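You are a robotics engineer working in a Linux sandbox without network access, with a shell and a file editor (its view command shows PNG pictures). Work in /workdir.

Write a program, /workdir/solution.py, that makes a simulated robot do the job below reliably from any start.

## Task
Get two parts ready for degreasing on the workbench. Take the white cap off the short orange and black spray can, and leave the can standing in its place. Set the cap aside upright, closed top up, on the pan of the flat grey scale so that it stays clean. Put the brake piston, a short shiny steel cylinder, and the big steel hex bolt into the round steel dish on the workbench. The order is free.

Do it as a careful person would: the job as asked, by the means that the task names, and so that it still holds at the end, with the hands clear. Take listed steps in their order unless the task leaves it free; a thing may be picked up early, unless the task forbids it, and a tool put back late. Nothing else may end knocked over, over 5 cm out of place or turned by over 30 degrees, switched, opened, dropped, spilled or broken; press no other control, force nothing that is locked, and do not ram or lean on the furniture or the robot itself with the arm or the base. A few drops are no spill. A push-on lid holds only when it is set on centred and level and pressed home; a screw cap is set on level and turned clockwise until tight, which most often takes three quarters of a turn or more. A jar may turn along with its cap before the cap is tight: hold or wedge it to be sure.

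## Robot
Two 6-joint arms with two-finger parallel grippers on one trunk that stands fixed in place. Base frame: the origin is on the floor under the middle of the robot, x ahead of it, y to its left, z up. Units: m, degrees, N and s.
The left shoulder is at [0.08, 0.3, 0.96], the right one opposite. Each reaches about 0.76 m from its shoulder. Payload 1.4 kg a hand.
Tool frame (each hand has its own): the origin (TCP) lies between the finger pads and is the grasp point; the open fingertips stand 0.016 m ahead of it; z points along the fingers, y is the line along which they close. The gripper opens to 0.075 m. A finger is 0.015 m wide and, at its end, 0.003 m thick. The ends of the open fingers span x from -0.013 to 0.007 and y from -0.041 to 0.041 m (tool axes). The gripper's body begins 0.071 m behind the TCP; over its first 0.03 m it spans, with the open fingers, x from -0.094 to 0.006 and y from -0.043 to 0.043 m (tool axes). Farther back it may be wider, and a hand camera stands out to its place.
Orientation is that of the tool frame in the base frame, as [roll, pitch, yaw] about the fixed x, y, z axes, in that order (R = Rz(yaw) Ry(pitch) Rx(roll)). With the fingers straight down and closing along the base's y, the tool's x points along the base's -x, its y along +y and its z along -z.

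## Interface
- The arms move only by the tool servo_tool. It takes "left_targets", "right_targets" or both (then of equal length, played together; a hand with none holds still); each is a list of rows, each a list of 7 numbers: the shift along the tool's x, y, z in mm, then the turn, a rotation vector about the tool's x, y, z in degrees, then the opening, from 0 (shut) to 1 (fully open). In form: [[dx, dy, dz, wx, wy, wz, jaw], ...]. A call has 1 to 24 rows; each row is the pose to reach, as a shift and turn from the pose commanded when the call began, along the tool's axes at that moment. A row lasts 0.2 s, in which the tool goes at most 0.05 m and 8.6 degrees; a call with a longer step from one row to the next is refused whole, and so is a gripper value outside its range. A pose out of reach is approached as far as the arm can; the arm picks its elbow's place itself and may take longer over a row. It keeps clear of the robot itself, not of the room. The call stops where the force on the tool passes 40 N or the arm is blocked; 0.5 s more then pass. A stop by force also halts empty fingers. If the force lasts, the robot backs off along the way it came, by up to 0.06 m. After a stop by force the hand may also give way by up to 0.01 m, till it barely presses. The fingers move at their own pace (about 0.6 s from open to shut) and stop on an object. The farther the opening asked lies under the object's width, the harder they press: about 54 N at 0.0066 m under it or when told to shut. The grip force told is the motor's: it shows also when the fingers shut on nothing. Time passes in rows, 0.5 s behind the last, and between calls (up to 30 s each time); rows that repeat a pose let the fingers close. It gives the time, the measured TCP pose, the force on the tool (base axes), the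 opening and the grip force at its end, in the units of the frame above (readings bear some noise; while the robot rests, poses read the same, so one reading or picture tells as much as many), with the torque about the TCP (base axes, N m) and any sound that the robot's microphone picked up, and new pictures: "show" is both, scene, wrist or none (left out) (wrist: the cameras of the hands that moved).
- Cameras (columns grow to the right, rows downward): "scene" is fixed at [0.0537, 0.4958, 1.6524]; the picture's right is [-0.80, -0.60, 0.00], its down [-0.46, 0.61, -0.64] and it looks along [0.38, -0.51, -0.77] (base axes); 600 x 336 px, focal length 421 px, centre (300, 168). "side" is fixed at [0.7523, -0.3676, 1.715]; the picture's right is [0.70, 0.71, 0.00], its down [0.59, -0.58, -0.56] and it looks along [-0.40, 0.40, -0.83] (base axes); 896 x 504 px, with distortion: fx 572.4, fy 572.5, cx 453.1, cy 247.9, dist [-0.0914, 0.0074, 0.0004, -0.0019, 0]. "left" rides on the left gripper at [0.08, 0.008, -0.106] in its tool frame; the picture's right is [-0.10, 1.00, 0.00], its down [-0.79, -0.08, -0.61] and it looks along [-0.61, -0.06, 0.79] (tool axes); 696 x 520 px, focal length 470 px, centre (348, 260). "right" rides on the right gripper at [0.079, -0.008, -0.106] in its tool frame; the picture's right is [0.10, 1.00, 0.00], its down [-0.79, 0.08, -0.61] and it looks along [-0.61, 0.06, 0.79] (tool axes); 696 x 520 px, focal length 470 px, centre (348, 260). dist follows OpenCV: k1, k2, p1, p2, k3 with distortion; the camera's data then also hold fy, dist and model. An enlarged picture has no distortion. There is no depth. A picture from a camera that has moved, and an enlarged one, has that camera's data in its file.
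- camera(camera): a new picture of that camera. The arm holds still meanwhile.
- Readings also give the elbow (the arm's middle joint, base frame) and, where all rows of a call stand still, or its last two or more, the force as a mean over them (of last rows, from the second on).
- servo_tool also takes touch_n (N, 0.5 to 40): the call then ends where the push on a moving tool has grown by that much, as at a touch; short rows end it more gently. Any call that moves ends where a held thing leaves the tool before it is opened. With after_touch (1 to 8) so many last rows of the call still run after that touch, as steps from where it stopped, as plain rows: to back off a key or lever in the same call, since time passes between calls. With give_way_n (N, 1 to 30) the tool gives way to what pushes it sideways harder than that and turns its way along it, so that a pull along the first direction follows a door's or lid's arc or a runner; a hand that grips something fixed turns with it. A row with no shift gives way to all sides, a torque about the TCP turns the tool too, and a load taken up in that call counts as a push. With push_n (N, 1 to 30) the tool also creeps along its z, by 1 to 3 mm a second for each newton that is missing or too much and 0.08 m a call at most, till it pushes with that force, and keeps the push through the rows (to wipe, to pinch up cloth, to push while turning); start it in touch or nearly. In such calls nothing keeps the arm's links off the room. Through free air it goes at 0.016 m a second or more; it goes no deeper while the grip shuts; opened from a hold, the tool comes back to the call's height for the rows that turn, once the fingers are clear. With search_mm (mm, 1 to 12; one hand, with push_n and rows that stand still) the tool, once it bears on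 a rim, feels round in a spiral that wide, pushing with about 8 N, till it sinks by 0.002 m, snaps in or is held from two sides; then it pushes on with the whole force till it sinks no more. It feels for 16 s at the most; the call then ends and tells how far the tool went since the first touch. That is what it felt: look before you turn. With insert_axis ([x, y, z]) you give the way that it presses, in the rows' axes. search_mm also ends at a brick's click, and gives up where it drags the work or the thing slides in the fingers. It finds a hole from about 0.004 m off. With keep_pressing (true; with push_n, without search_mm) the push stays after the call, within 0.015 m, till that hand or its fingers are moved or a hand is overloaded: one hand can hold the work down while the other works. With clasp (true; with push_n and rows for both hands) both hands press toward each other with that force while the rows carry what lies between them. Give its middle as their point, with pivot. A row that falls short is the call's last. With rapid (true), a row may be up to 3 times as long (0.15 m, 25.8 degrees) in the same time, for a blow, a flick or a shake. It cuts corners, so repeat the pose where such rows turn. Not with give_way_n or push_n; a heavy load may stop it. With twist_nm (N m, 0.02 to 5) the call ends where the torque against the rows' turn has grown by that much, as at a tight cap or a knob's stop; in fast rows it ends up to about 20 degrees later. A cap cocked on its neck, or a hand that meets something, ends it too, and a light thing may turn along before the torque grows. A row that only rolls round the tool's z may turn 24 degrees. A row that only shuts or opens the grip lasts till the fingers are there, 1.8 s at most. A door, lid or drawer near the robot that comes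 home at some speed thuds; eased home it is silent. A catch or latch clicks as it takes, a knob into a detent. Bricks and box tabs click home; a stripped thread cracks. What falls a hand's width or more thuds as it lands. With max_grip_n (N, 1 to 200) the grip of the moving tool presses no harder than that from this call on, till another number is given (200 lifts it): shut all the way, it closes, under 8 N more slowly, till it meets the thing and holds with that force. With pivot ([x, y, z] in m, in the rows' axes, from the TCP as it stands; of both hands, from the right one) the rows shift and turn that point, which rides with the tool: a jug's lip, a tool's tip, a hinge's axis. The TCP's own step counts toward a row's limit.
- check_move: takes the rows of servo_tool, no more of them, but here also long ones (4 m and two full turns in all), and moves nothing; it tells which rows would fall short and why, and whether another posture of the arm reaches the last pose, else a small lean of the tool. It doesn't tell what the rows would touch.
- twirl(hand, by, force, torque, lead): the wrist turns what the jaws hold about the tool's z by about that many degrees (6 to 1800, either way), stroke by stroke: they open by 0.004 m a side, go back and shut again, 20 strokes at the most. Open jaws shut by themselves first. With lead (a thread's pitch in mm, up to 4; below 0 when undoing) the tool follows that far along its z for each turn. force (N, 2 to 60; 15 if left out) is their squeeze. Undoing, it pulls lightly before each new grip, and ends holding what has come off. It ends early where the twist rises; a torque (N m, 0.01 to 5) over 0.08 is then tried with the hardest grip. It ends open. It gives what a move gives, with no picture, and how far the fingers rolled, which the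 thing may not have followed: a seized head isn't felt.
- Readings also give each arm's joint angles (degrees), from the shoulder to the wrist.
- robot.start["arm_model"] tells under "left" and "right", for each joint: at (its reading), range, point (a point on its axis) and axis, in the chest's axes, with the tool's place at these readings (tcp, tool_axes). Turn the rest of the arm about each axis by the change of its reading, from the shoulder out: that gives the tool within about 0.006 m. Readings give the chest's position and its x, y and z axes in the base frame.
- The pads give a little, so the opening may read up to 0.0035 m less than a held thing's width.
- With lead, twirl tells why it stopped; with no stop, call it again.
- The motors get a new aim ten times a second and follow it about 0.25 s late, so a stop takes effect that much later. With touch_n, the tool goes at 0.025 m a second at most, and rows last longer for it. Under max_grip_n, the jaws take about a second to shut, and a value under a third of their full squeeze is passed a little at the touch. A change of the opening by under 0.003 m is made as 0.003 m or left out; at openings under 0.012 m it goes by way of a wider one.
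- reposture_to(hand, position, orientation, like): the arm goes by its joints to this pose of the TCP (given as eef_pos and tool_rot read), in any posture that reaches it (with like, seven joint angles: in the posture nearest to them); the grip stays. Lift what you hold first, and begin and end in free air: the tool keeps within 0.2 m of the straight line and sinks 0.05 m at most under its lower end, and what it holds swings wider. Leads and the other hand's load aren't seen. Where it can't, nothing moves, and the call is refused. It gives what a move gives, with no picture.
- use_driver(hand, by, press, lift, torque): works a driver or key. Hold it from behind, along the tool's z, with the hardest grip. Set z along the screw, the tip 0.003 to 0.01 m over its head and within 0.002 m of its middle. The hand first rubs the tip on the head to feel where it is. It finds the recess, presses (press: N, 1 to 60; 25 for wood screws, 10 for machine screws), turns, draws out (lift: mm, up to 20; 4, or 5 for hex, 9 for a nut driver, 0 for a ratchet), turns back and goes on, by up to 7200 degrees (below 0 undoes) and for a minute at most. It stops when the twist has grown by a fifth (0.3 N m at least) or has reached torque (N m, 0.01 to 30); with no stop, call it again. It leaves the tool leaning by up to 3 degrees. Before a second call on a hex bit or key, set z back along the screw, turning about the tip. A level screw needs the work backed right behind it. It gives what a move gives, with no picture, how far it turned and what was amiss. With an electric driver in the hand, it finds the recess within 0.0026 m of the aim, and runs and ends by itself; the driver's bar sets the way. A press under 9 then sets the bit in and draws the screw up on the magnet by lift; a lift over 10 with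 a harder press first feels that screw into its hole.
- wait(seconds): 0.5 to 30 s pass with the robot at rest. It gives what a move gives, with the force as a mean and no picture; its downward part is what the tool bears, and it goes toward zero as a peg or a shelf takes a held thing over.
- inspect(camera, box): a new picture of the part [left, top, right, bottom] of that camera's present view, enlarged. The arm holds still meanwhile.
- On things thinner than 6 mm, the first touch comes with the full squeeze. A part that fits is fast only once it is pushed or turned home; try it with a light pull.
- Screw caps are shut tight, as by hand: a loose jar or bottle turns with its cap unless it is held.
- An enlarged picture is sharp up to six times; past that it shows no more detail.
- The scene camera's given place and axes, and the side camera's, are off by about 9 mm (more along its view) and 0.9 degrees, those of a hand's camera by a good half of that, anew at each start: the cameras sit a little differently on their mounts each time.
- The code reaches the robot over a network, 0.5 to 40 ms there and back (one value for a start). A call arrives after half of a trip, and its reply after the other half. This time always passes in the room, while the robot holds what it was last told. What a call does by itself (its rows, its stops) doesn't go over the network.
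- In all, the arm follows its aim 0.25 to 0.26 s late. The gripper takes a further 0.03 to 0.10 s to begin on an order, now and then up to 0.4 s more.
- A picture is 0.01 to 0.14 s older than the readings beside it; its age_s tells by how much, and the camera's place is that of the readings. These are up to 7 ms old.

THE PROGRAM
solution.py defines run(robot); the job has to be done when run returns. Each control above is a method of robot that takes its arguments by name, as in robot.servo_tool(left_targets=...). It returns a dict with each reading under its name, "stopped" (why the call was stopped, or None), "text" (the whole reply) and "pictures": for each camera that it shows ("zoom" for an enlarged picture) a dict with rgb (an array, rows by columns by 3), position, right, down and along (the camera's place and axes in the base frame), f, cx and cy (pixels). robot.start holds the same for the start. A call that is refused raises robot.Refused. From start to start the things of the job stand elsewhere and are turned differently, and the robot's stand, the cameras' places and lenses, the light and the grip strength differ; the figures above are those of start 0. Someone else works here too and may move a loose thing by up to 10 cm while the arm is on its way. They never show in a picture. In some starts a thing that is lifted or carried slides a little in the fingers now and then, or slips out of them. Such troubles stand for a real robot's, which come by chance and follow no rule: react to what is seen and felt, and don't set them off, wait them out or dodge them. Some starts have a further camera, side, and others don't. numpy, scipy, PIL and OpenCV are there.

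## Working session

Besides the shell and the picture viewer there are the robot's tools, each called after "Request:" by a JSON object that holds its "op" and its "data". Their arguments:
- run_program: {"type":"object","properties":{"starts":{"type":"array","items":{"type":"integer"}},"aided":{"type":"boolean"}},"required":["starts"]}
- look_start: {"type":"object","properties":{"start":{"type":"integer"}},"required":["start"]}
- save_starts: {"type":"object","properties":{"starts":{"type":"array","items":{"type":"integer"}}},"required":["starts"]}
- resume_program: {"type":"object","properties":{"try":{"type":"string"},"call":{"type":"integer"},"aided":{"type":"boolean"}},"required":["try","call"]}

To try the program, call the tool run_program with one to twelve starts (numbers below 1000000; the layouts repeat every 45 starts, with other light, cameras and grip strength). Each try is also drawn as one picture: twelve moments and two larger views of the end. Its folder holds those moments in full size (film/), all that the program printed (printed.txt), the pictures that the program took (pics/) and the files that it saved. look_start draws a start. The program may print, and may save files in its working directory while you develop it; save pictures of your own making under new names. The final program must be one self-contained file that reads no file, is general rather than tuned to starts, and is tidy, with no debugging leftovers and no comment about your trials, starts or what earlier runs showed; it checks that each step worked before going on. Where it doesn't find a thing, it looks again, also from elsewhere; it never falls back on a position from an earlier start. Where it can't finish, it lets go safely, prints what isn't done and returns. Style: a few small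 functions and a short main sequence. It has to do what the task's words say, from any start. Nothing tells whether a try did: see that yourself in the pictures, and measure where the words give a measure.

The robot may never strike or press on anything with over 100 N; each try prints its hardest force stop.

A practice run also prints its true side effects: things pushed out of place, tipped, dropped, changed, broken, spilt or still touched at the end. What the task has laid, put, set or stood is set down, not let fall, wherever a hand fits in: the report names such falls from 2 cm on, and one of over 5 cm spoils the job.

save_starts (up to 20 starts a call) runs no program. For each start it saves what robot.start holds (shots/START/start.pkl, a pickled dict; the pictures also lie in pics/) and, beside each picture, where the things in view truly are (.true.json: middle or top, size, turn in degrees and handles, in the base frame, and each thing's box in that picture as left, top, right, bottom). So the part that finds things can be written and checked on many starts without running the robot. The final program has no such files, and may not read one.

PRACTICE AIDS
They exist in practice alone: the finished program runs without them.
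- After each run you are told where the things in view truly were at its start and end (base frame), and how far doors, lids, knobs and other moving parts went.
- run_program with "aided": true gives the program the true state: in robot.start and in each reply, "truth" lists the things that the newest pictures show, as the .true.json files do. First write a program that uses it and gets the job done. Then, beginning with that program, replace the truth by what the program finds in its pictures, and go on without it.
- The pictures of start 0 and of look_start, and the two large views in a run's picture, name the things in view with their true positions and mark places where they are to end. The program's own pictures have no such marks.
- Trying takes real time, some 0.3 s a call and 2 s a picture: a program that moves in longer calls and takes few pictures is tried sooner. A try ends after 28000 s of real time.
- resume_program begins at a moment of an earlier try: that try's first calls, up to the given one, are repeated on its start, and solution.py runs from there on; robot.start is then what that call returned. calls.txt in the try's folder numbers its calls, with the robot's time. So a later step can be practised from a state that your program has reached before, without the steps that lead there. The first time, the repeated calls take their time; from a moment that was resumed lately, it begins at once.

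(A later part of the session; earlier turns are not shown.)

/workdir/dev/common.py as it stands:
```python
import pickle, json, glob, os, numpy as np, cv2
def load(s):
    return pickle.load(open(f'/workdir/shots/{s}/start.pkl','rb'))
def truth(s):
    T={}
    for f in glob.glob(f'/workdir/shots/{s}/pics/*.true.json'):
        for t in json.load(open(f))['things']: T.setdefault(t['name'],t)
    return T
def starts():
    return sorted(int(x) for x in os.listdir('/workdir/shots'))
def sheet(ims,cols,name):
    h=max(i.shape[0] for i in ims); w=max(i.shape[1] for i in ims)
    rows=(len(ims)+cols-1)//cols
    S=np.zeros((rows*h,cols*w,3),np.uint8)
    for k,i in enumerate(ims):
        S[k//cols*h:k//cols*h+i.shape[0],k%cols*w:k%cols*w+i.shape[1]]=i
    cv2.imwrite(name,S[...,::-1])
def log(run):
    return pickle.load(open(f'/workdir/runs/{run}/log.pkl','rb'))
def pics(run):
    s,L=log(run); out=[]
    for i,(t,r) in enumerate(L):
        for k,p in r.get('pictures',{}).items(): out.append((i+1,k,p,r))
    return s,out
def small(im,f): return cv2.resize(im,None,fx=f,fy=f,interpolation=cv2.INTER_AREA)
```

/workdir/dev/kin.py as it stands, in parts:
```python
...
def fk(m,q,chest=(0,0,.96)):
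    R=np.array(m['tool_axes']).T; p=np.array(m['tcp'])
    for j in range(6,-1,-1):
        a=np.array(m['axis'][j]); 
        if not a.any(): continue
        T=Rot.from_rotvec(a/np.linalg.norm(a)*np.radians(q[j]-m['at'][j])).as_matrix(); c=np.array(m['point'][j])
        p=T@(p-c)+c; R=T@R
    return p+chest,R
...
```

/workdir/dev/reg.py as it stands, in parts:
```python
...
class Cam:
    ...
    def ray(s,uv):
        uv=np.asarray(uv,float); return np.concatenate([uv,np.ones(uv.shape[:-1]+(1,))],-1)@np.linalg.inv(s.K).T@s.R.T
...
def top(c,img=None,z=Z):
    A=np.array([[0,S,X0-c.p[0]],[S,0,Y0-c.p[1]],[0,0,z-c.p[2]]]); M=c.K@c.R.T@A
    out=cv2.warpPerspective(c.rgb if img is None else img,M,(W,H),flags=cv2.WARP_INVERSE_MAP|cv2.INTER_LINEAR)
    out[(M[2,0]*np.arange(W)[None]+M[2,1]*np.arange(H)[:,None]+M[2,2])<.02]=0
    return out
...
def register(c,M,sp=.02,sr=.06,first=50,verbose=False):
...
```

View /workdir/dev/a.png

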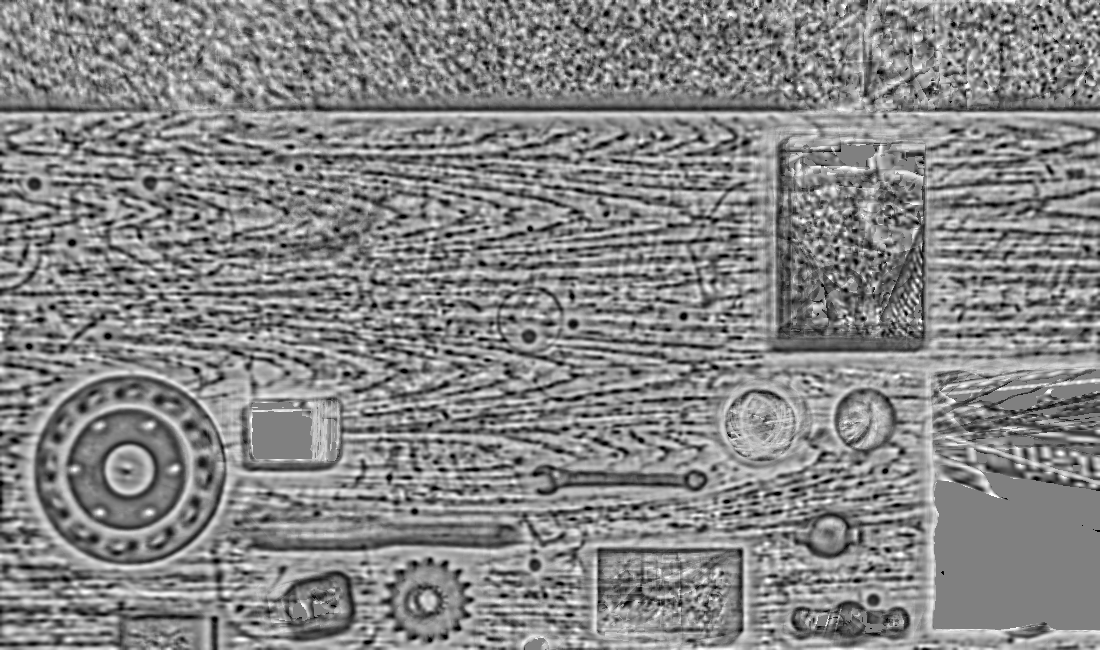

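```bash
cd /workdir/dev; cat > herr.py <<'E'
from reg import *
import sys
M=np.load('map.npy')
def off(s): return np.r_[np.array(truth(s)['scale pan']['top'][:2])-[.52,.3],0]-[.001,0,0]*np.array(-1)
out=[]
for run in sys.argv[1:]:
    s,P=pics(run); o=off(int(run.split('start')[1]))
    for i,k,p,r in P:
        if k not in('left','right'): continue
        c=Cam(p); p0,R0=c.p.copy(),c.R.copy(); c.p-=o
        n,e=register(c,M,first=60); c.p+=o
        Rt=Rot.from_euler('xyz',r[k+'_tool_rot'],degrees=True).as_matrix(); pt=np.array(r[k+'_eef_pos'])
        dR=c.R@R0.T; tcp=c.p+dR@(pt-p0)
        print(run[4:],i,k,n,'%.2f'%e,'tcp err(tool)',np.round(Rt.T@(tcp-pt)*1000,1),'rot(tool)',np.round(Rt.T@Rot.from_matrix(dR).as_rotvec(degrees=True),1))
        out.append(dict(run=run,i=i,h=k,n=n,p=c.p,R=c.R,p0=p0,R0=R0,pt=pt,Rt=Rt,q=r[k+'_joint angles'],f=r[k+'_force'],tq=r[k+'_wrist_torque'],model=s['arm_model'][k]))
pickle.dump(out,open('herr.pkl','wb'))
E
time python3 herr.py 004_start0 004_start1 004_start3 004_start6 > herr.txt; grep -E "start(0|1) " herr.txt
```

```text
start0 13 right 219 0.38 tcp err(tool) [ 2.9  6.5 -4.7] rot(tool) [ 0.3 -0.2  0.5]
start0 14 right 228 0.39 tcp err(tool) [ 2.8  5.7 -4.2] rot(tool) [ 0.5 -0.2  0.4]
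start0 15 right 141 0.37 tcp err(tool) [ 3.5  4.8 -3.8] rot(tool) [ 0.7 -0.1  0.4]
start0 16 right 190 0.36 tcp err(tool) [ 3.7  4.5 -4. ] rot(tool) [0.7 0.1 0.4]
start0 17 right 226 0.27 tcp err(tool) [ 3.1  6.7 -4.7] rot(tool) [ 0.5 -0.1  0.3]
start0 18 right 203 0.26 tcp err(tool) [ 3.1  6.8 -4.7] rot(tool) [0.6 0.1 0.2]
start0 19 right 216 0.27 tcp err(tool) [ 2.7  6.  -4.6] rot(tool) [ 0.4 -0.   0.3]
start0 20 right 191 0.27 tcp err(tool) [ 3.2  4.9 -4.3] rot(tool) [ 0.6 -0.   0.5]
start0 21 right 91 0.29 tcp err(tool) [ 5.   7.5 -4. ] rot(tool) [0.3 0.3 0.2]
start0 22 right 145 0.32 tcp err(tool) [ 4.2  7.2 -4.6] rot(tool) [0.3 0.1 0.2]
start0 23 right 206 0.31 tcp err(tool) [ 3.6  6.1 -4.5] rot(tool) [ 0.4 -0.   0.3]
start0 24 right 161 0.34 tcp err(tool) [ 2.5  7.1 -4.8] rot(tool) [ 0.4 -0.1  0.2]
start0 25 right 76 0.38 tcp err(tool) [ 3.3  7.3 -4.3] rot(tool) [0.3 0.1 0.3]
start0 26 right 214 0.35 tcp err(tool) [ 2.7  7.8 -4.7] rot(tool) [ 0.2 -0.2  0.3]
start0 27 right 254 0.33 tcp err(tool) [ 2.8  7.4 -4.9] rot(tool) [ 0.2 -0.2  0.4]
start0 28 right 234 0.37 tcp err(tool) [ 2.6  6.4 -5.3] rot(tool) [ 0.2 -0.2  0.5]
start0 30 left 144 0.46 tcp err(tool) [-4.9 -2.   2.4] rot(tool) [0.5 2.3 2.6]
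start0 31 left 152 0.44 tcp err(tool) [-3.9  3.5  2.9] rot(tool) [0.3 2.4 2.5]
start0 32 left 186 0.37 tcp err(tool) [-1.4  7.7  2.5] rot(tool) [0.2 2.4 2.5]
start0 33 left 198 0.36 tcp err(tool) [-0.6  7.3  3. ] rot(tool) [0.2 2.6 2.6]
start0 34 left 191 0.32 tcp err(tool) [-3.1  2.9  3.3] rot(tool) [0.3 2.5 2.8]
start0 35 left 208 0.25 tcp err(tool) [-2.2  1.2  2.7] rot(tool) [1.4 2.3 2.3]
start0 36 left 140 0.27 tcp err(tool) [-4.5  3.7  3.6] rot(tool) [-0.6  2.3  2.8]
start0 37 left 155 0.25 tcp err(tool) [-3.1  1.8  3.4] rot(tool) [0.2 2.5 2.7]
start0 38 left 90 0.41 tcp err(tool) [0.3 3.1 6.6] rot(tool) [0.5 2.9 2.7]
start0 39 left 154 0.32 tcp err(tool) [0.1 1.6 6.1] rot(tool) [0.4 2.7 2.7]
start0 40 left 175 0.26 tcp err(tool) [-2.6  3.3  4. ] rot(tool) [0.4 2.6 2.5]
start0 41 left 83 0.44 tcp err(tool) [-5.7 -0.4  1.6] rot(tool) [0.4 2.4 2.8]
start0 42 left 53 0.43 tcp err(tool) [-2.5  0.1  5.6] rot(tool) [0.5 2.4 2.8]
start0 43 left 136 0.47 tcp err(tool) [-4.9 -1.9  2.9] rot(tool) [0.4 2.2 2.7]
start0 44 left 178 0.35 tcp err(tool) [-4.9 -1.8  2.8] rot(tool) [0.5 2.3 2.7]
start0 45 left 183 0.37 tcp err(tool) [-4.9 -1.9  2.9] rot(tool) [0.5 2.3 2.7]
start1 13 right 224 0.42 tcp err(tool) [ 6.2 -0.7  4.8] rot(tool) [ 1.9  4.  -4.6]
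start1 14 right 193 0.51 tcp err(tool) [ 6.1 -8.1  5.5] rot(tool) [ 2.2  4.3 -4.6]
start1 15 right 124 0.50 tcp err(tool) [  8.  -14.4   6.3] rot(tool) [ 2.6  4.7 -4.6]
start1 16 right 175 0.44 tcp err(tool) [  9.5 -13.3   8.3] rot(tool) [ 2.5  4.8 -4.8]
start1 17 right 188 0.32 tcp err(tool) [ 6.8 -6.2  6.7] rot(tool) [ 2.2  4.4 -5. ]
start1 18 right 173 0.33 tcp err(tool) [ 8.  -5.6  6.3] rot(tool) [ 0.4  5.  -4.3]
start1 19 right 227 0.34 tcp err(tool) [ 5.5 -6.7  6.8] rot(tool) [ 3.5  3.3 -5.3]
start1 20 right 192 0.26 tcp err(tool) [ 8.8 -4.4  8.1] rot(tool) [ 2.4  4.5 -4.9]
start1 21 right 5 0.48 tcp err(tool) [ 37.1 111.  -16.5] rot(tool) [18.7 -2.3  6.1]
start1 22 right 149 0.31 tcp err(tool) [ 9.1 -5.5  9.7] rot(tool) [ 1.8  4.  -5. ]
start1 23 right 193 0.33 tcp err(tool) [ 8.  -5.6  8.9] rot(tool) [ 2.   4.3 -4.8]
start1 24 right 178 0.41 tcp err(tool) [ 4.  -3.5  3.9] rot(tool) [ 2.2  4.4 -4.9]
start1 25 right 9 1.05 tcp err(tool) [ 23.4 -21.9 -28.2] rot(tool) [-8.3  1.5 -5.9]
start1 26 right 226 0.45 tcp err(tool) [5.8 0.3 5. ] rot(tool) [ 1.8  3.7 -4.9]
start1 27 right 241 0.45 tcp err(tool) [ 6.2 -0.7  4.6] rot(tool) [ 1.9  4.  -4.7]
start1 28 right 219 0.44 tcp err(tool) [ 6.  -0.3  4.8] rot(tool) [ 1.9  4.  -4.7]
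start1 30 left 114 0.46 tcp err(tool) [-1.8  3.2  6.2] rot(tool) [0.1 0.1 1.7]
start1 31 left 154 0.58 tcp err(tool) [-1.   4.9  6.2] rot(tool) [-0.   0.1  1.4]
start1 32 left 142 0.49 tcp err(tool) [-2.   5.   6.7] rot(tool) [-0.6  0.2  1.8]
start1 33 left 251 0.41 tcp err(tool) [-2.8  4.8  7.8] rot(tool) [-0.7  0.2  2. ]
start1 34 left 159 0.32 tcp err(tool) [-2.4  3.8  5.6] rot(tool) [-0.3  0.2  2. ]
start1 35 left 207 0.39 tcp err(tool) [-3.1  3.4  6.1] rot(tool) [-0.2  0.4  1.9]
start1 36 left 160 0.39 tcp err(tool) [-2.5  3.6  5.7] rot(tool) [-0.2  0.   1.8]
start1 37 left 154 0.31 tcp err(tool) [-2.5  2.3  5.8] rot(tool) [-0.3  0.3  1.7]
start1 38 left 83 0.31 tcp err(tool) [-1.2  1.7  6.7] rot(tool) [-0.2  0.4  2.1]
start1 39 left 123 0.32 tcp err(tool) [-2.1  2.4  5.4] rot(tool) [-0.1  0.2  2.1]
start1 40 left 176 0.33 tcp err(tool) [-2.9  2.8  6. ] rot(tool) [-0.1  0.1  2. ]
start1 41 left 104 0.40 tcp err(tool) [-2.8  2.5  5.4] rot(tool) [-0.1  0.2  1.9]
start1 42 left 64 0.27 tcp err(tool) [-0.8  3.1  5.7] rot(tool) [-0.   0.3  1.8]
start1 43 left 116 0.49 tcp err(tool) [-3.2  2.   6.1] rot(tool) [ 0.1 -0.3  1.9]
start1 44 left 131 0.39 tcp err(tool) [-2.8  2.5  5.8] rot(tool) [ 0.2 -0.1  1.8]
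start1 45 left 120 0.51 tcp err(tool) [-2.8  2.5  5.9] rot(tool) [ 0.3 -0.1  1.9]
real	0m48.225s
user	0m48.708s
sys	0m0.972s
```

```bash
cd /workdir/dev; cat > fitmodel.py <<'E'
from reg import *
from kin import fk
D=pickle.load(open('herr.pkl','rb'))
np.set_printoptions(suppress=True,linewidth=200,precision=1)
J=[0,1,3,4,5,6]
for run in sorted({d['run'] for d in D}):
  for h in('left','right'):
    d=[x for x in D if x['run']==run and x['h']==h and x['n']>40]
    def res(x,mode):
        out=[]
        for e in d:
            q=np.array(e['q']); dq=np.zeros(7); dq[J]=x[:6]
            if mode>0: dq[J]+=x[12:18]*np.radians(q[J]-np.mean([a['q'] for a in d],0)[J])
            pa,Ra=fk(e['model'],q); pb,Rb=fk(e['model'],q+dq)
            dR=Rb@Ra.T; pt=e['pt']+pb-pa; Rt=dR@e['Rt']
            Rm=Rot.from_rotvec(x[9:12],degrees=True).as_matrix()
            cp=pt+Rt@(Rm@(e['Rt'].T@(e['p0']-e['pt']))+x[6:9]/1000); cR=Rt@Rm@e['Rt'].T@e['R0']
            l=e['R0'].T@(e['pt']-e['p0'])
            out.append(np.r_[((cp+cR@l)-(e['p']+e['R']@l))*1000,Rot.from_matrix(cR@e['R'].T).as_rotvec(degrees=True)/.15])
        return np.r_[np.concatenate(out),x[:6]/2,x[6:9]/8,x[9:12]/3,x[12:]/1.]
    for mode in(0,1):
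        r=least_squares(res,np.zeros(18),args=(mode,)); e=r.fun[:6*len(d)].reshape(-1,6)
        print(run[4:],h,mode,'dq',r.x[:6],'t',r.x[6:9],'r',r.x[9:12],'gain',r.x[12:] if mode else '','rms',e.std(0)[:3],(e.std(0)[3:]*.15).round(2).tolist())
E
python3 fitmodel.py
```

```text
start0 left 0 dq [-0.4  1.  -0.4  1.7  0.1 -0.9] t [-9.1 -1.7  0.4] r [0.6 0.1 2.2] gain  rms [0.8 2.9 1.2] [0.11, 0.19, 0.13]
start0 left 1 dq [-0.2  0.8 -0.3  1.6  0.2 -0.8] t [-8.8 -0.7  1.2] r [0.6 0.3 2. ] gain [-1.1 -0.3 -0.4 -0.5  0.6  0.1] rms [0.5 2.  1.2] [0.11, 0.1, 0.19]
start0 right 0 dq [ 0.   0.1  0.  -0.3  0.1  0.2] t [ 4.   6.5 -5.6] r [0.3 0.  0.2] gain  rms [0.6 0.9 0.5] [0.14, 0.14, 0.12]
start0 right 1 dq [ 0.1 -0.1  0.1 -0.   0.1  0.2] t [ 3.2  6.3 -3.9] r [0.3 0.1 0.2] gain [-0.3  0.  -0.3 -0.6 -0.1  0.1] rms [0.4 0.7 0.5] [0.15, 0.05, 0.12]
start1 left 0 dq [ 0.   0.   0.5 -0.5  0.3 -0.6] t [-2.6  2.2  3.8] r [0.1 0.1 1.2] gain  rms [0.6 0.9 0.6] [0.26, 0.16, 0.15]
start1 left 1 dq [ 0.1 -0.3  0.5 -0.3  0.3 -0.7] t [-3.1  2.5  5.3] r [0.1 0.2 1.1] gain [-0.4  0.3 -0.  -0.4  0.1  0. ] rms [0.6 0.7 0.6] [0.26, 0.12, 0.14]
start1 right 0 dq [-0.2  1.7 -0.5  2.3  2.2 -1.4] t [-0.8  3.3  1.4] r [ 0.   0.7 -3.5] gain  rms [1.8 4.  1.1] [0.3, 0.22, 0.15]
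start1 right 1 dq [ 0.1  1.5  0.4  1.4  2.3 -1.4] t [-0.8  1.7 -1.3] r [-0.   0.9 -3.2] gain [-1.4  0.  -0.2  0.8  0.5 -0. ] rms [1.3 2.8 1.1] [0.29, 0.19, 0.31]
start3 left 0 dq [ 0.2 -1.   0.8 -2.5 -1.  -0.1] t [-0.   1.8 -0.7] r [-0.1 -0.5  0.3] gain  rms [0.6 2.4 1.3] [0.28, 0.16, 0.1]
start3 left 1 dq [ 0.1 -1.5  1.  -2.2 -1.  -0.3] t [-1.9  1.2  1.8] r [-0.1 -0.5  0.3] gain [ 0.7  0.2 -0.4 -0.8 -0.7  0. ] rms [0.4 1.8 1. ] [0.25, 0.1, 0.19]
start3 right 0 dq [-0.6  0.5 -0.5  0.8 -0.9  0.3] t [-10.9   3.5   4.2] r [-0.1  0.1  0.3] gain  rms [0.8 1.5 0.5] [0.12, 0.13, 0.16]
start3 right 1 dq [-0.5  0.2 -0.3  0.7 -0.8  0.3] t [-11.1   3.    4.8] r [-0.1  0.3  0.5] gain [-0.6 -0.2 -0.4 -0.4  0.3 -0.1] rms [0.4 1.1 0.5] [0.13, 0.09, 0.17]
start6 left 0 dq [-0.1 -0.5  0.1 -0.7 -0.8  1.8] t [ 3.   1.2 -6.1] r [ 0.3 -0.8 -4.4] gain  rms [1.6 1.4 0.7] [0.24, 0.23, 0.1]
start6 left 1 dq [-0.2 -1.   0.2 -0.3 -0.8  1.8] t [ 1.4  0.9 -3.1] r [ 0.3 -0.7 -4.3] gain [ 0.4 -0.4 -0.8 -1.1 -0.5  0.1] rms [1.  1.  0.7] [0.21, 0.19, 0.14]Traceback (most recent call last):
  File "/workdir/dev/fitmodel.py", line 22, in <module>
    r=least_squares(res,np.zeros(18),args=(mode,)); e=r.fun[:6*len(d)].reshape(-1,6)
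    return func(*args, **kwargs)
    vector_fun = VectorFunction(
        fun_wrapped,
    ...<6 lines>...
        workers=workers
    )
    self._update_fun()
    ~~~~~~~~~~~~~~~~^^
    self.f = self.fun_wrapped(xp_copy(self.x))
             ~~~~~~~~~~~~~~~~^^^^^^^^^^^^^^^^^
    return np.atleast_1d(self.fun(x))
                         ~~~~~~~~^^^
    return self.f(x, *self.args, **self.kwargs)
           ~~~~~~^^^^^^^^^^^^^^^^^^^^^^^^^^^^^^
  File "/workdir/dev/fitmodel.py", line 20, in res
    return np.r_[np.concatenate(out),x[:6]/2,x[6:9]/8,x[9:12]/3,x[12:]/1.]
                 ~~~~~~~~~~~~~~^^^^^
ValueError: need at least one array to concatenate
```

```bash
cd /workdir/dev; grep "start6 .* right" herr.txt | cut -c1-40 | head -4; sed -i 's/if mode>0: dq\[J\].*$/pass/; s/pt=e\[.pt.\]+pb-pa;/pt=e["pt"]+pb-pa+(x[12:15]\/1000 if mode else 0);/; s#x\[12:\]/1\.#x[12:]/15#; s/^    def res(x,mode):/    if not d: continue\n    def res(x,mode):/; s/for mode in(0,1)/for mode in(1,)/' fitmodel.py; python3 fitmodel.py; python3 -c "
from reg import *
s,P=pics('004_start6')
ims=[]
for i,k,p,r in P:
    if i in(7,13,17,20): ims.append(small(top(Cam(p)),.7))
sheet(ims,2,'a.png')
"
```

```text
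start6 13 right 27 0.14 tcp err(tool) [ 
start6 14 right 22 0.24 tcp err(tool) [ 
start6 15 right 0 0.00 tcp err(tool) [  
start6 16 right 6 0.15 tcp err(tool) [ 1
start0 left 1 dq [ 0.2 -0.2 -0.1  3.   0.1 -0.7] t [-5.  -1.8 -2.6] r [ 0.3 -0.3  1.8] gain [14.  -0.1 -5.8  0.   0.   0. ] rms [0.2 0.6 0.3] [0.11, 0.16, 0.12]
start0 right 1 dq [ 0.1 -0.1 -0.3  0.4  0.1  0.2] t [ 3.9  6.1 -7.7] r [ 0.3 -0.   0.2] gain [ 2.6  0.6 -4.5  0.   0.   0. ] rms [0.4 0.7 0.5] [0.15, 0.14, 0.12]
start1 left 1 dq [ 0.1 -0.2  0.5 -0.2  0.3 -0.6] t [-2.   3.   3.1] r [0.1 0.  1.1] gain [ 2.  -1.3 -1.6  0.   0.   0. ] rms [0.5 0.8 0.6] [0.26, 0.16, 0.15]
start1 right 1 dq [ 0.6  0.1 -1.5  5.4  2.4 -1.3] t [ 5.7 -0.3  3. ] r [ 0.1  0.3 -2.8] gain [18.2  5.3 -8.5  0.   0.   0. ] rms [0.4 0.6 1. ] [0.3, 0.22, 0.15]
start3 left 1 dq [-0.3  0.1 -0.4 -2.9 -1.  -0.4] t [-5.5  2.  -0.9] r [ 0.1 -0.   0.6] gain [-12.2   0.   -3.2   0.    0.    0. ] rms [0.3 0.6 0.7] [0.23, 0.17, 0.1]
start3 right 1 dq [-0.3 -0.  -0.8  1.7 -0.9  0.4] t [-10.2   3.6   1.3] r [-0.  -0.   0.5] gain [ 5.9 -0.2 -6.   0.   0.   0. ] rms [0.4 0.7 0.5] [0.14, 0.13, 0.16]
start6 left 1 dq [-0.3  0.  -0.8 -0.6 -0.9  1.8] t [-1.8 -1.5 -9.2] r [ 0.2 -0.5 -4.2] gain [-5.9  4.1 -6.4  0.   0.   0. ] rms [0.5 0.7 0.7] [0.22, 0.22, 0.1]
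```

View /workdir/dev/a.png

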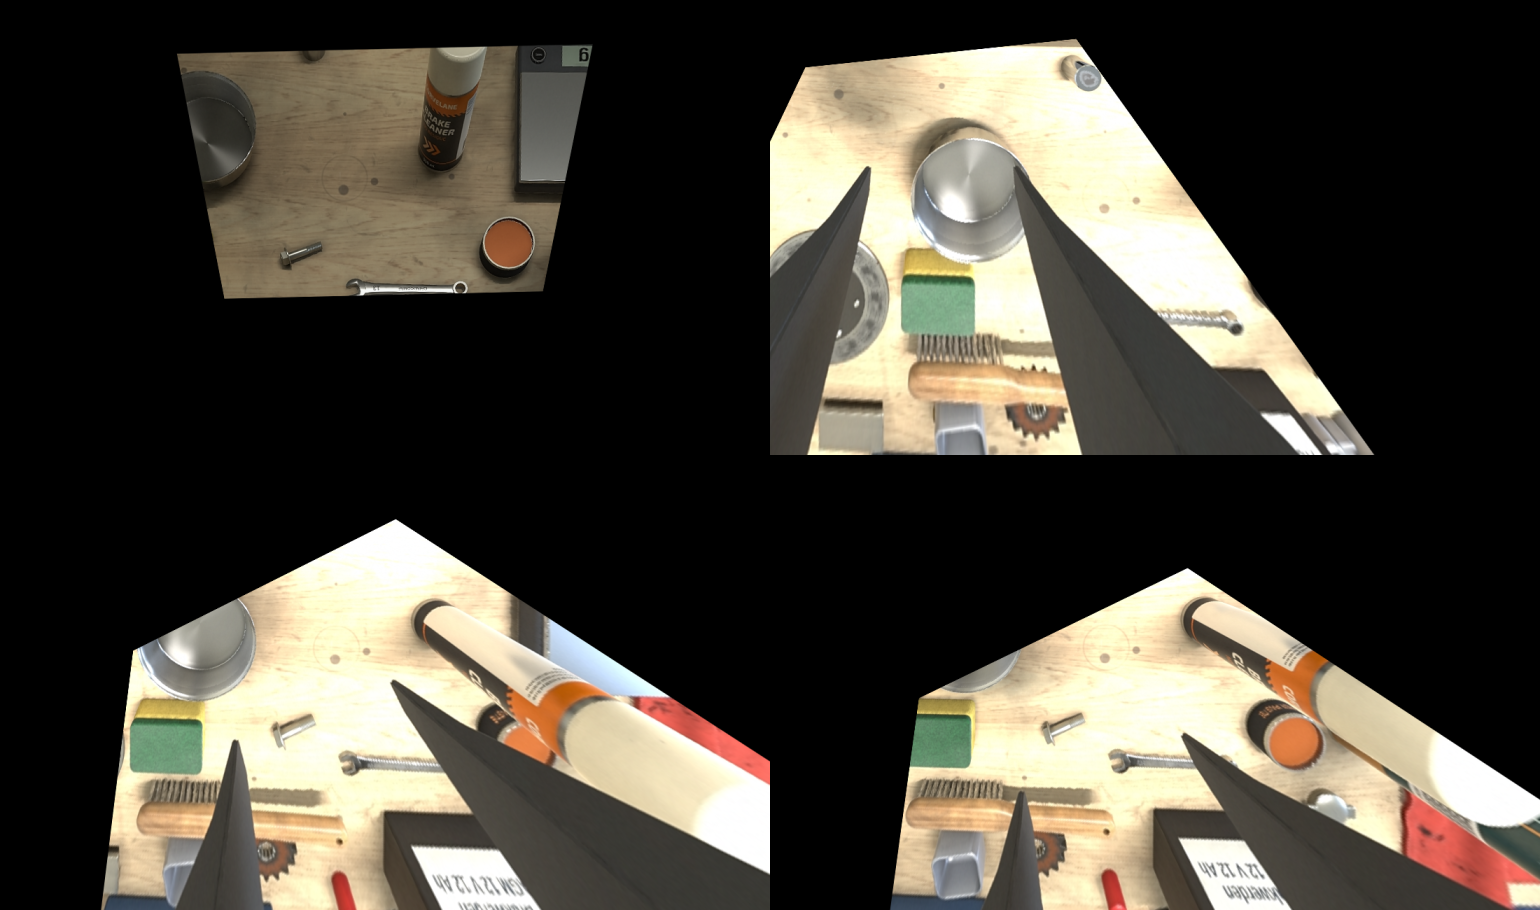

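Request:
{"op": "save_starts", "data": {"starts": [45,46,47,48,49,50,51,52,53,54,55,56,57,58,59,60,61,62,63,64]}}

```text
shots/45: start.pkl, pics/000_scene.true.json, pics/000_right.true.json, pics/000_left.true.json, pics/000_side.true.json
shots/46: start.pkl, pics/000_scene.true.json, pics/000_right.true.json, pics/000_left.true.json, pics/000_side.true.json
shots/47: start.pkl, pics/000_scene.true.json, pics/000_right.true.json, pics/000_left.true.json, pics/000_side.true.json
shots/48: start.pkl, pics/000_scene.true.json, pics/000_right.true.json, pics/000_left.true.json, pics/000_side.true.json
shots/49: start.pkl, pics/000_scene.true.json, pics/000_right.true.json, pics/000_left.true.json, pics/000_side.true.json
shots/50: start.pkl, pics/000_scene.true.json, pics/000_right.true.json, pics/000_left.true.json, pics/000_side.true.json
shots/51: start.pkl, pics/000_scene.true.json, pics/000_right.true.json, pics/000_left.true.json, pics/000_side.true.json
shots/52: start.pkl, pics/000_scene.true.json, pics/000_right.true.json, pics/000_left.true.json, pics/000_side.true.json
shots/53: start.pkl, pics/000_scene.true.json, pics/000_right.true.json, pics/000_left.true.json, pics/000_side.true.json
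shots/54: start.pkl, pics/000_scene.true.json, pics/000_right.true.json, pics/000_left.true.json, pics/000_side.true.json
shots/55: start.pkl, pics/000_scene.true.json, pics/000_right.true.json, pics/000_left.true.json, pics/000_side.true.json
shots/56: start.pkl, pics/000_scene.true.json, pics/000_right.true.json, pics/000_left.true.json, pics/000_side.true.json
shots/57: start.pkl, pics/000_scene.true.json, pics/000_right.true.json, pics/000_left.true.json, pics/000_side.true.json
shots/58: start.pkl, pics/000_scene.true.json, pics/000_right.true.json, pics/000_left.true.json, pics/000_side.true.json
shots/59: start.pkl, pics/000_scene.true.json, pics/000_right.true.json, pics/000_left.true.json, pics/000_side.true.json
shots/60: start.pkl, pics/000_scene.true.json, pics/000_right.true.json, pics/000_left.true.json, pics/000_side.true.json
shots/61: start.pkl, pics/000_scene.true.json, pics/000_right.true.json, pics/000_left.true.json, pics/000_side.true.json
shots/62: start.pkl, pics/000_scene.true.json, pics/000_right.true.json, pics/000_left.true.json, pics/000_side.true.json
shots/63: start.pkl, pics/000_scene.true.json, pics/000_right.true.json, pics/000_left.true.json, pics/000_side.true.json
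shots/64: start.pkl, pics/000_scene.true.json, pics/000_right.true.json, pics/000_left.true.json, pics/000_side.true.json
```

```bash
cd /workdir/dev; cat > tips.py <<'E'
from reg import *
out={'left':[],'right':[]}; crops=[]
for s in starts():
    d=load(s)
    for h in out:
        g=cv2.GaussianBlur(d['pictures'][h]['rgb'].astype(np.float32)[...,0],(0,0),.8)
        T=[]
        for u0,v0 in ([(225,195),(480,178)] if h=='left' else [(214,178),(470,200)]):
            w=g[v0-50:v0+60,u0-55:u0+55]; bg=np.percentile(w,75)
            m=(w<.5*bg).astype(np.uint8); n,lab,st,_=cv2.connectedComponentsWithStats(m)
            k=1+np.argmax(st[1:,4]) if n>1 else 0
            ys,xs=np.nonzero(lab==k); t=ys.min()
            if t<3 or st[k,4]>3300 or (ys<t+12).sum()>170: break
            T+=[xs[ys<=t+2].mean()+u0-55,t+v0-50-.5]
        else: out[h].append(T); 
for h in out:
    a=np.array(out[h]); print(h,len(a),a.mean(0).round(1),a.std(0).round(1),np.median(a,0))
    d=load(0); c=Cam(d['pictures'][h]); R=Rot.from_euler('xyz',d[h+'_tool_rot'],degrees=True).as_matrix()
    sg=1 if h=='left' else -1; p=np.array([.08,sg*.008,-.106])
    rows=[]
    for t in a:
        r=c.ray(t.reshape(2,2))@R
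        k=np.linalg.lstsq(np.stack([-r[0],r[1]],1),[0,.078,0],rcond=None)
        rows.append(np.r_[p+(r[0]*k[0][0]+r[1]*k[0][1])/2,np.sqrt(k[1])])
    rows=np.array(rows)*1000; print(rows.mean(0).round(1),rows.std(0).round(1))
for s in starts():
    d=load(s); print(s,[np.percentile(p['rgb'][...,0],85).astype(int).item() for k,p in d['pictures'].items()],end='; ')
s,P=pics('004_start0')
ims=[cv2.resize(p['rgb'][140:300,170:530],None,fx=3,fy=3,interpolation=cv2.INTER_CUBIC) for i,k,p,r in P if i in(13,27,28)]
sheet([np.uint8(255*(i/255.)**.6) for i in ims],1,'a.png')
E
python3 tips.py
```

```text
left 27 [215.2 213.  478.9 190.5] [10.2  9.3  8.6 10. ] [213.83333333 212.5        479.56       189.5       ]
[ 8.7 -0.1 13.8  0.4] [3.9 2.5 4.  0.3]
right 14 [212.7 193.3 466.5 211.3] [17.1  9.1 13.6 12.4] [214.925      192.5        468.82941176 214.5       ]
[ 5.8 -2.8 18.6  2.2] [4.9 3.5 8.8 6.1]
0 [130, 112, 106, 170]; 1 [168, 127, 124, 158]; 2 [148, 153, 129, 141]; 3 [152, 163, 102, 127]; 4 [136, 107, 119, 137]; 5 [190, 146, 156, 144]; 6 [147, 212, 114, 130]; 7 [146, 110, 139, 146]; 8 [169, 125, 138, 188]; 9 [158, 108, 100, 145]; 10 [150, 131, 133, 161]; 11 [149, 98, 135, 146]; 12 [127, 100, 123, 144]; 13 [140, 105, 123, 133]; 14 [162, 166, 139, 123]; 15 [158, 177, 107, 120]; 16 [143, 116, 117, 150]; 17 [172, 115, 152, 180]; 18 [171, 119, 164, 167]; 19 [140, 126, 134, 163]; 20 [147, 142, 111, 155]; 21 [152, 128, 142, 156]; 22 [160, 108, 143, 149]; 23 [153, 101, 129, 133]; 24 [154, 138, 152, 182]; 25 [161, 96, 125, 150]; 26 [132, 92, 121, 128]; 27 [128, 157, 132, 135]; 28 [164, 97, 107, 153]; 29 [133, 113, 109, 128]; 45 [174, 128, 130, 179]; 46 [158, 116, 98, 122]; 47 [156, 144, 113, 194]; 48 [166, 166, 143, 172]; 49 [149, 98, 114, 149]; 50 [159, 113, 133, 147]; 51 [167, 116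, 140, 150]; 52 [125, 108, 92, 152]; 53 [154, 119, 130, 151]; 54 [166, 121, 103, 142]; 55 [135, 125, 139, 141]; 56 [171, 124, 138, 164]; 57 [138, 102, 116, 146]; 58 [145, 108, 125, 185]; 59 [147, 154, 118, 151]; 60 [150, 130, 116, 146]; 61 [175, 115, 168, 165]; 62 [186, 113, 126, 159]; 63 [161, 131, 130, 151]; 64 [173, 146, 136, 134]; 
```

View /workdir/dev/a.png

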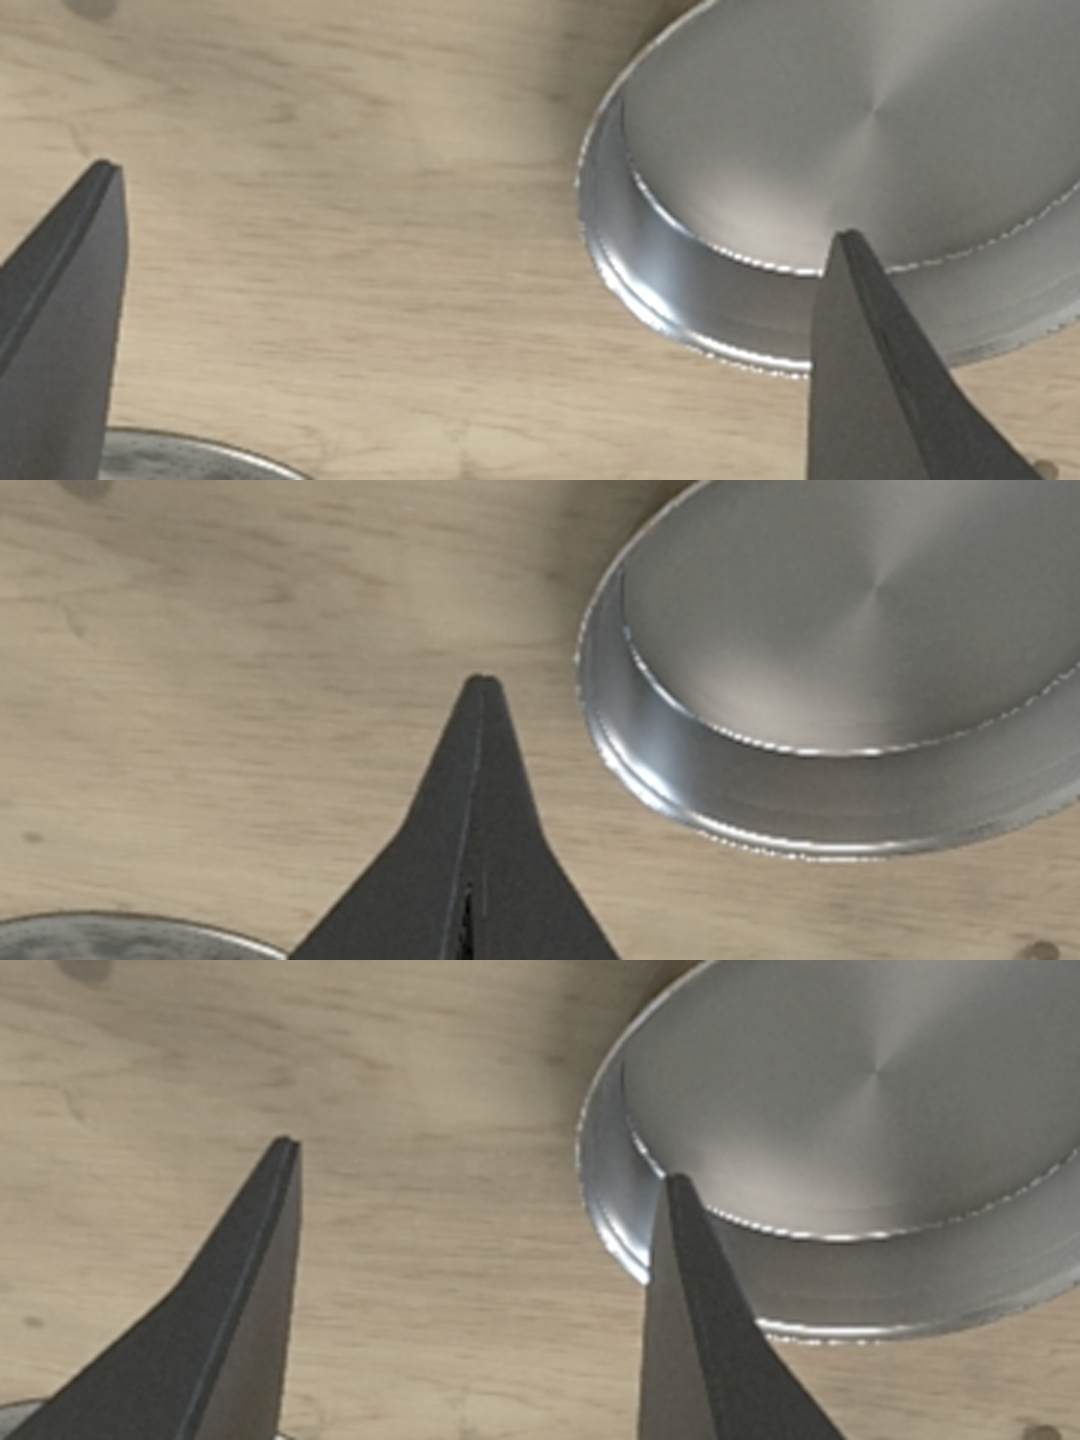

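```bash
cd /workdir/dev; python3 -c "
from reg import *
for run in('004_start0','004_start1','004_start3','004_start6'):
    s,P=pics(run); base=None
    for i,k,p,r in P[:4]:
        c=Cam(p)
        if k=='scene': base=c; print(run,'start vs now',s['pictures']['scene']['rgb'].mean((0,1)).round(),p['rgb'].mean((0,1)).round()); continue
        w=cv2.warpPerspective(base.rgb,c.K@np.linalg.inv(base.K),p['rgb'].shape[1::-1])
        a=cv2.GaussianBlur(p['rgb'].astype(np.float32).mean(2),(0,0),1.5); b=w.astype(np.float32).mean(2)
        print('  ',p['f'],p['cx'],p['cy'],(p['rgb'].mean((0,1))/w.mean((0,1))).round(2),p['rgb'].mean().round(),np.round(cv2.phaseCorrelate(a,b,cv2.createHanningWindow(a.shape[::-1],cv2.CV_32F))[0],2))
    print([int(p['rgb'].mean()) for i,k,p,r in P if k=='right'],[int(p['rgb'].mean()) for i,k,p,r in P if k=='left'])
"
```

```text
004_start0 start vs now [86. 76. 66.] [93. 83. 73.]
   1047.5 262.7 283.7 [0.87 0.86 0.86] 78.0 [ 0.   -0.11]
   1047.5 377.2 171.7 [0.88 0.88 0.88] 82.0 [-0.07  0.04]
   1052.2 520.0 35.5 [0.89 0.89 0.89] 73.0 [-0.07 -0.09]
[81, 70, 81, 83, 72, 82, 72, 67, 68, 60, 72, 69, 63, 66, 76, 73] [65, 65, 68, 71, 63, 71, 64, 65, 76, 66, 70, 61, 61, 61, 71, 65]
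004_start1 start vs now [104.  95.  81.] [103.  94.  80.]
   1002.1 375.0 -59.5 [0.82 0.82 0.81] 102.0 [ 0.01 -0.04]
   1002.1 197.5 58.0 [0.81 0.81 0.8 ] 96.0 [-0.11  0.04]
   1002.1 50.0 153.0 [0.8  0.8  0.79] 91.0 [-0.09  0.12]
[96, 89, 95, 95, 97, 109, 88, 104, 88, 86, 87, 87, 82, 85, 95, 87] [86, 77, 77, 83, 81, 73, 82, 75, 78, 92, 79, 76, 79, 82, 90, 95]
004_start3 start vs now [99. 85. 71.] [99. 85. 70.]
   1114.4 509.1 -17.4 [0.84 0.83 0.83] 90.0 [-0.1  0.1]
   1114.4 270.1 14.9 [0.84 0.83 0.82] 95.0 [-0.02 -0.06]
   1119.4 42.5 45.5 [0.84 0.83 0.82] 86.0 [0.07 0.09]
[70, 76, 85, 89, 81, 95, 80, 82, 81, 79, 88, 78, 89, 81, 88, 74] [80, 65, 70, 79, 73, 72, 62, 69, 74, 62, 71, 72, 65, 76, 87, 79]
004_start6 start vs now [97. 87. 72.] [96. 86. 71.]
   1094.2 490.0 -42.0 [0.8  0.79 0.79] 88.0 [ 0.03 -0.07]
   1089.4 257.7 -44.8 [0.81 0.8  0.8 ] 94.0 [ 0.05 -0.01]
   1089.4 23.7 -49.8 [0.82 0.81 0.81] 85.0 [0.02 0.06]
[166, 153, 163, 165, 155, 157, 150, 146, 140, 156, 147, 163, 144, 160, 166, 162] [72, 64, 62, 68, 60, 72, 61, 71, 64, 63, 62, 69, 59, 66, 65, 65]
```

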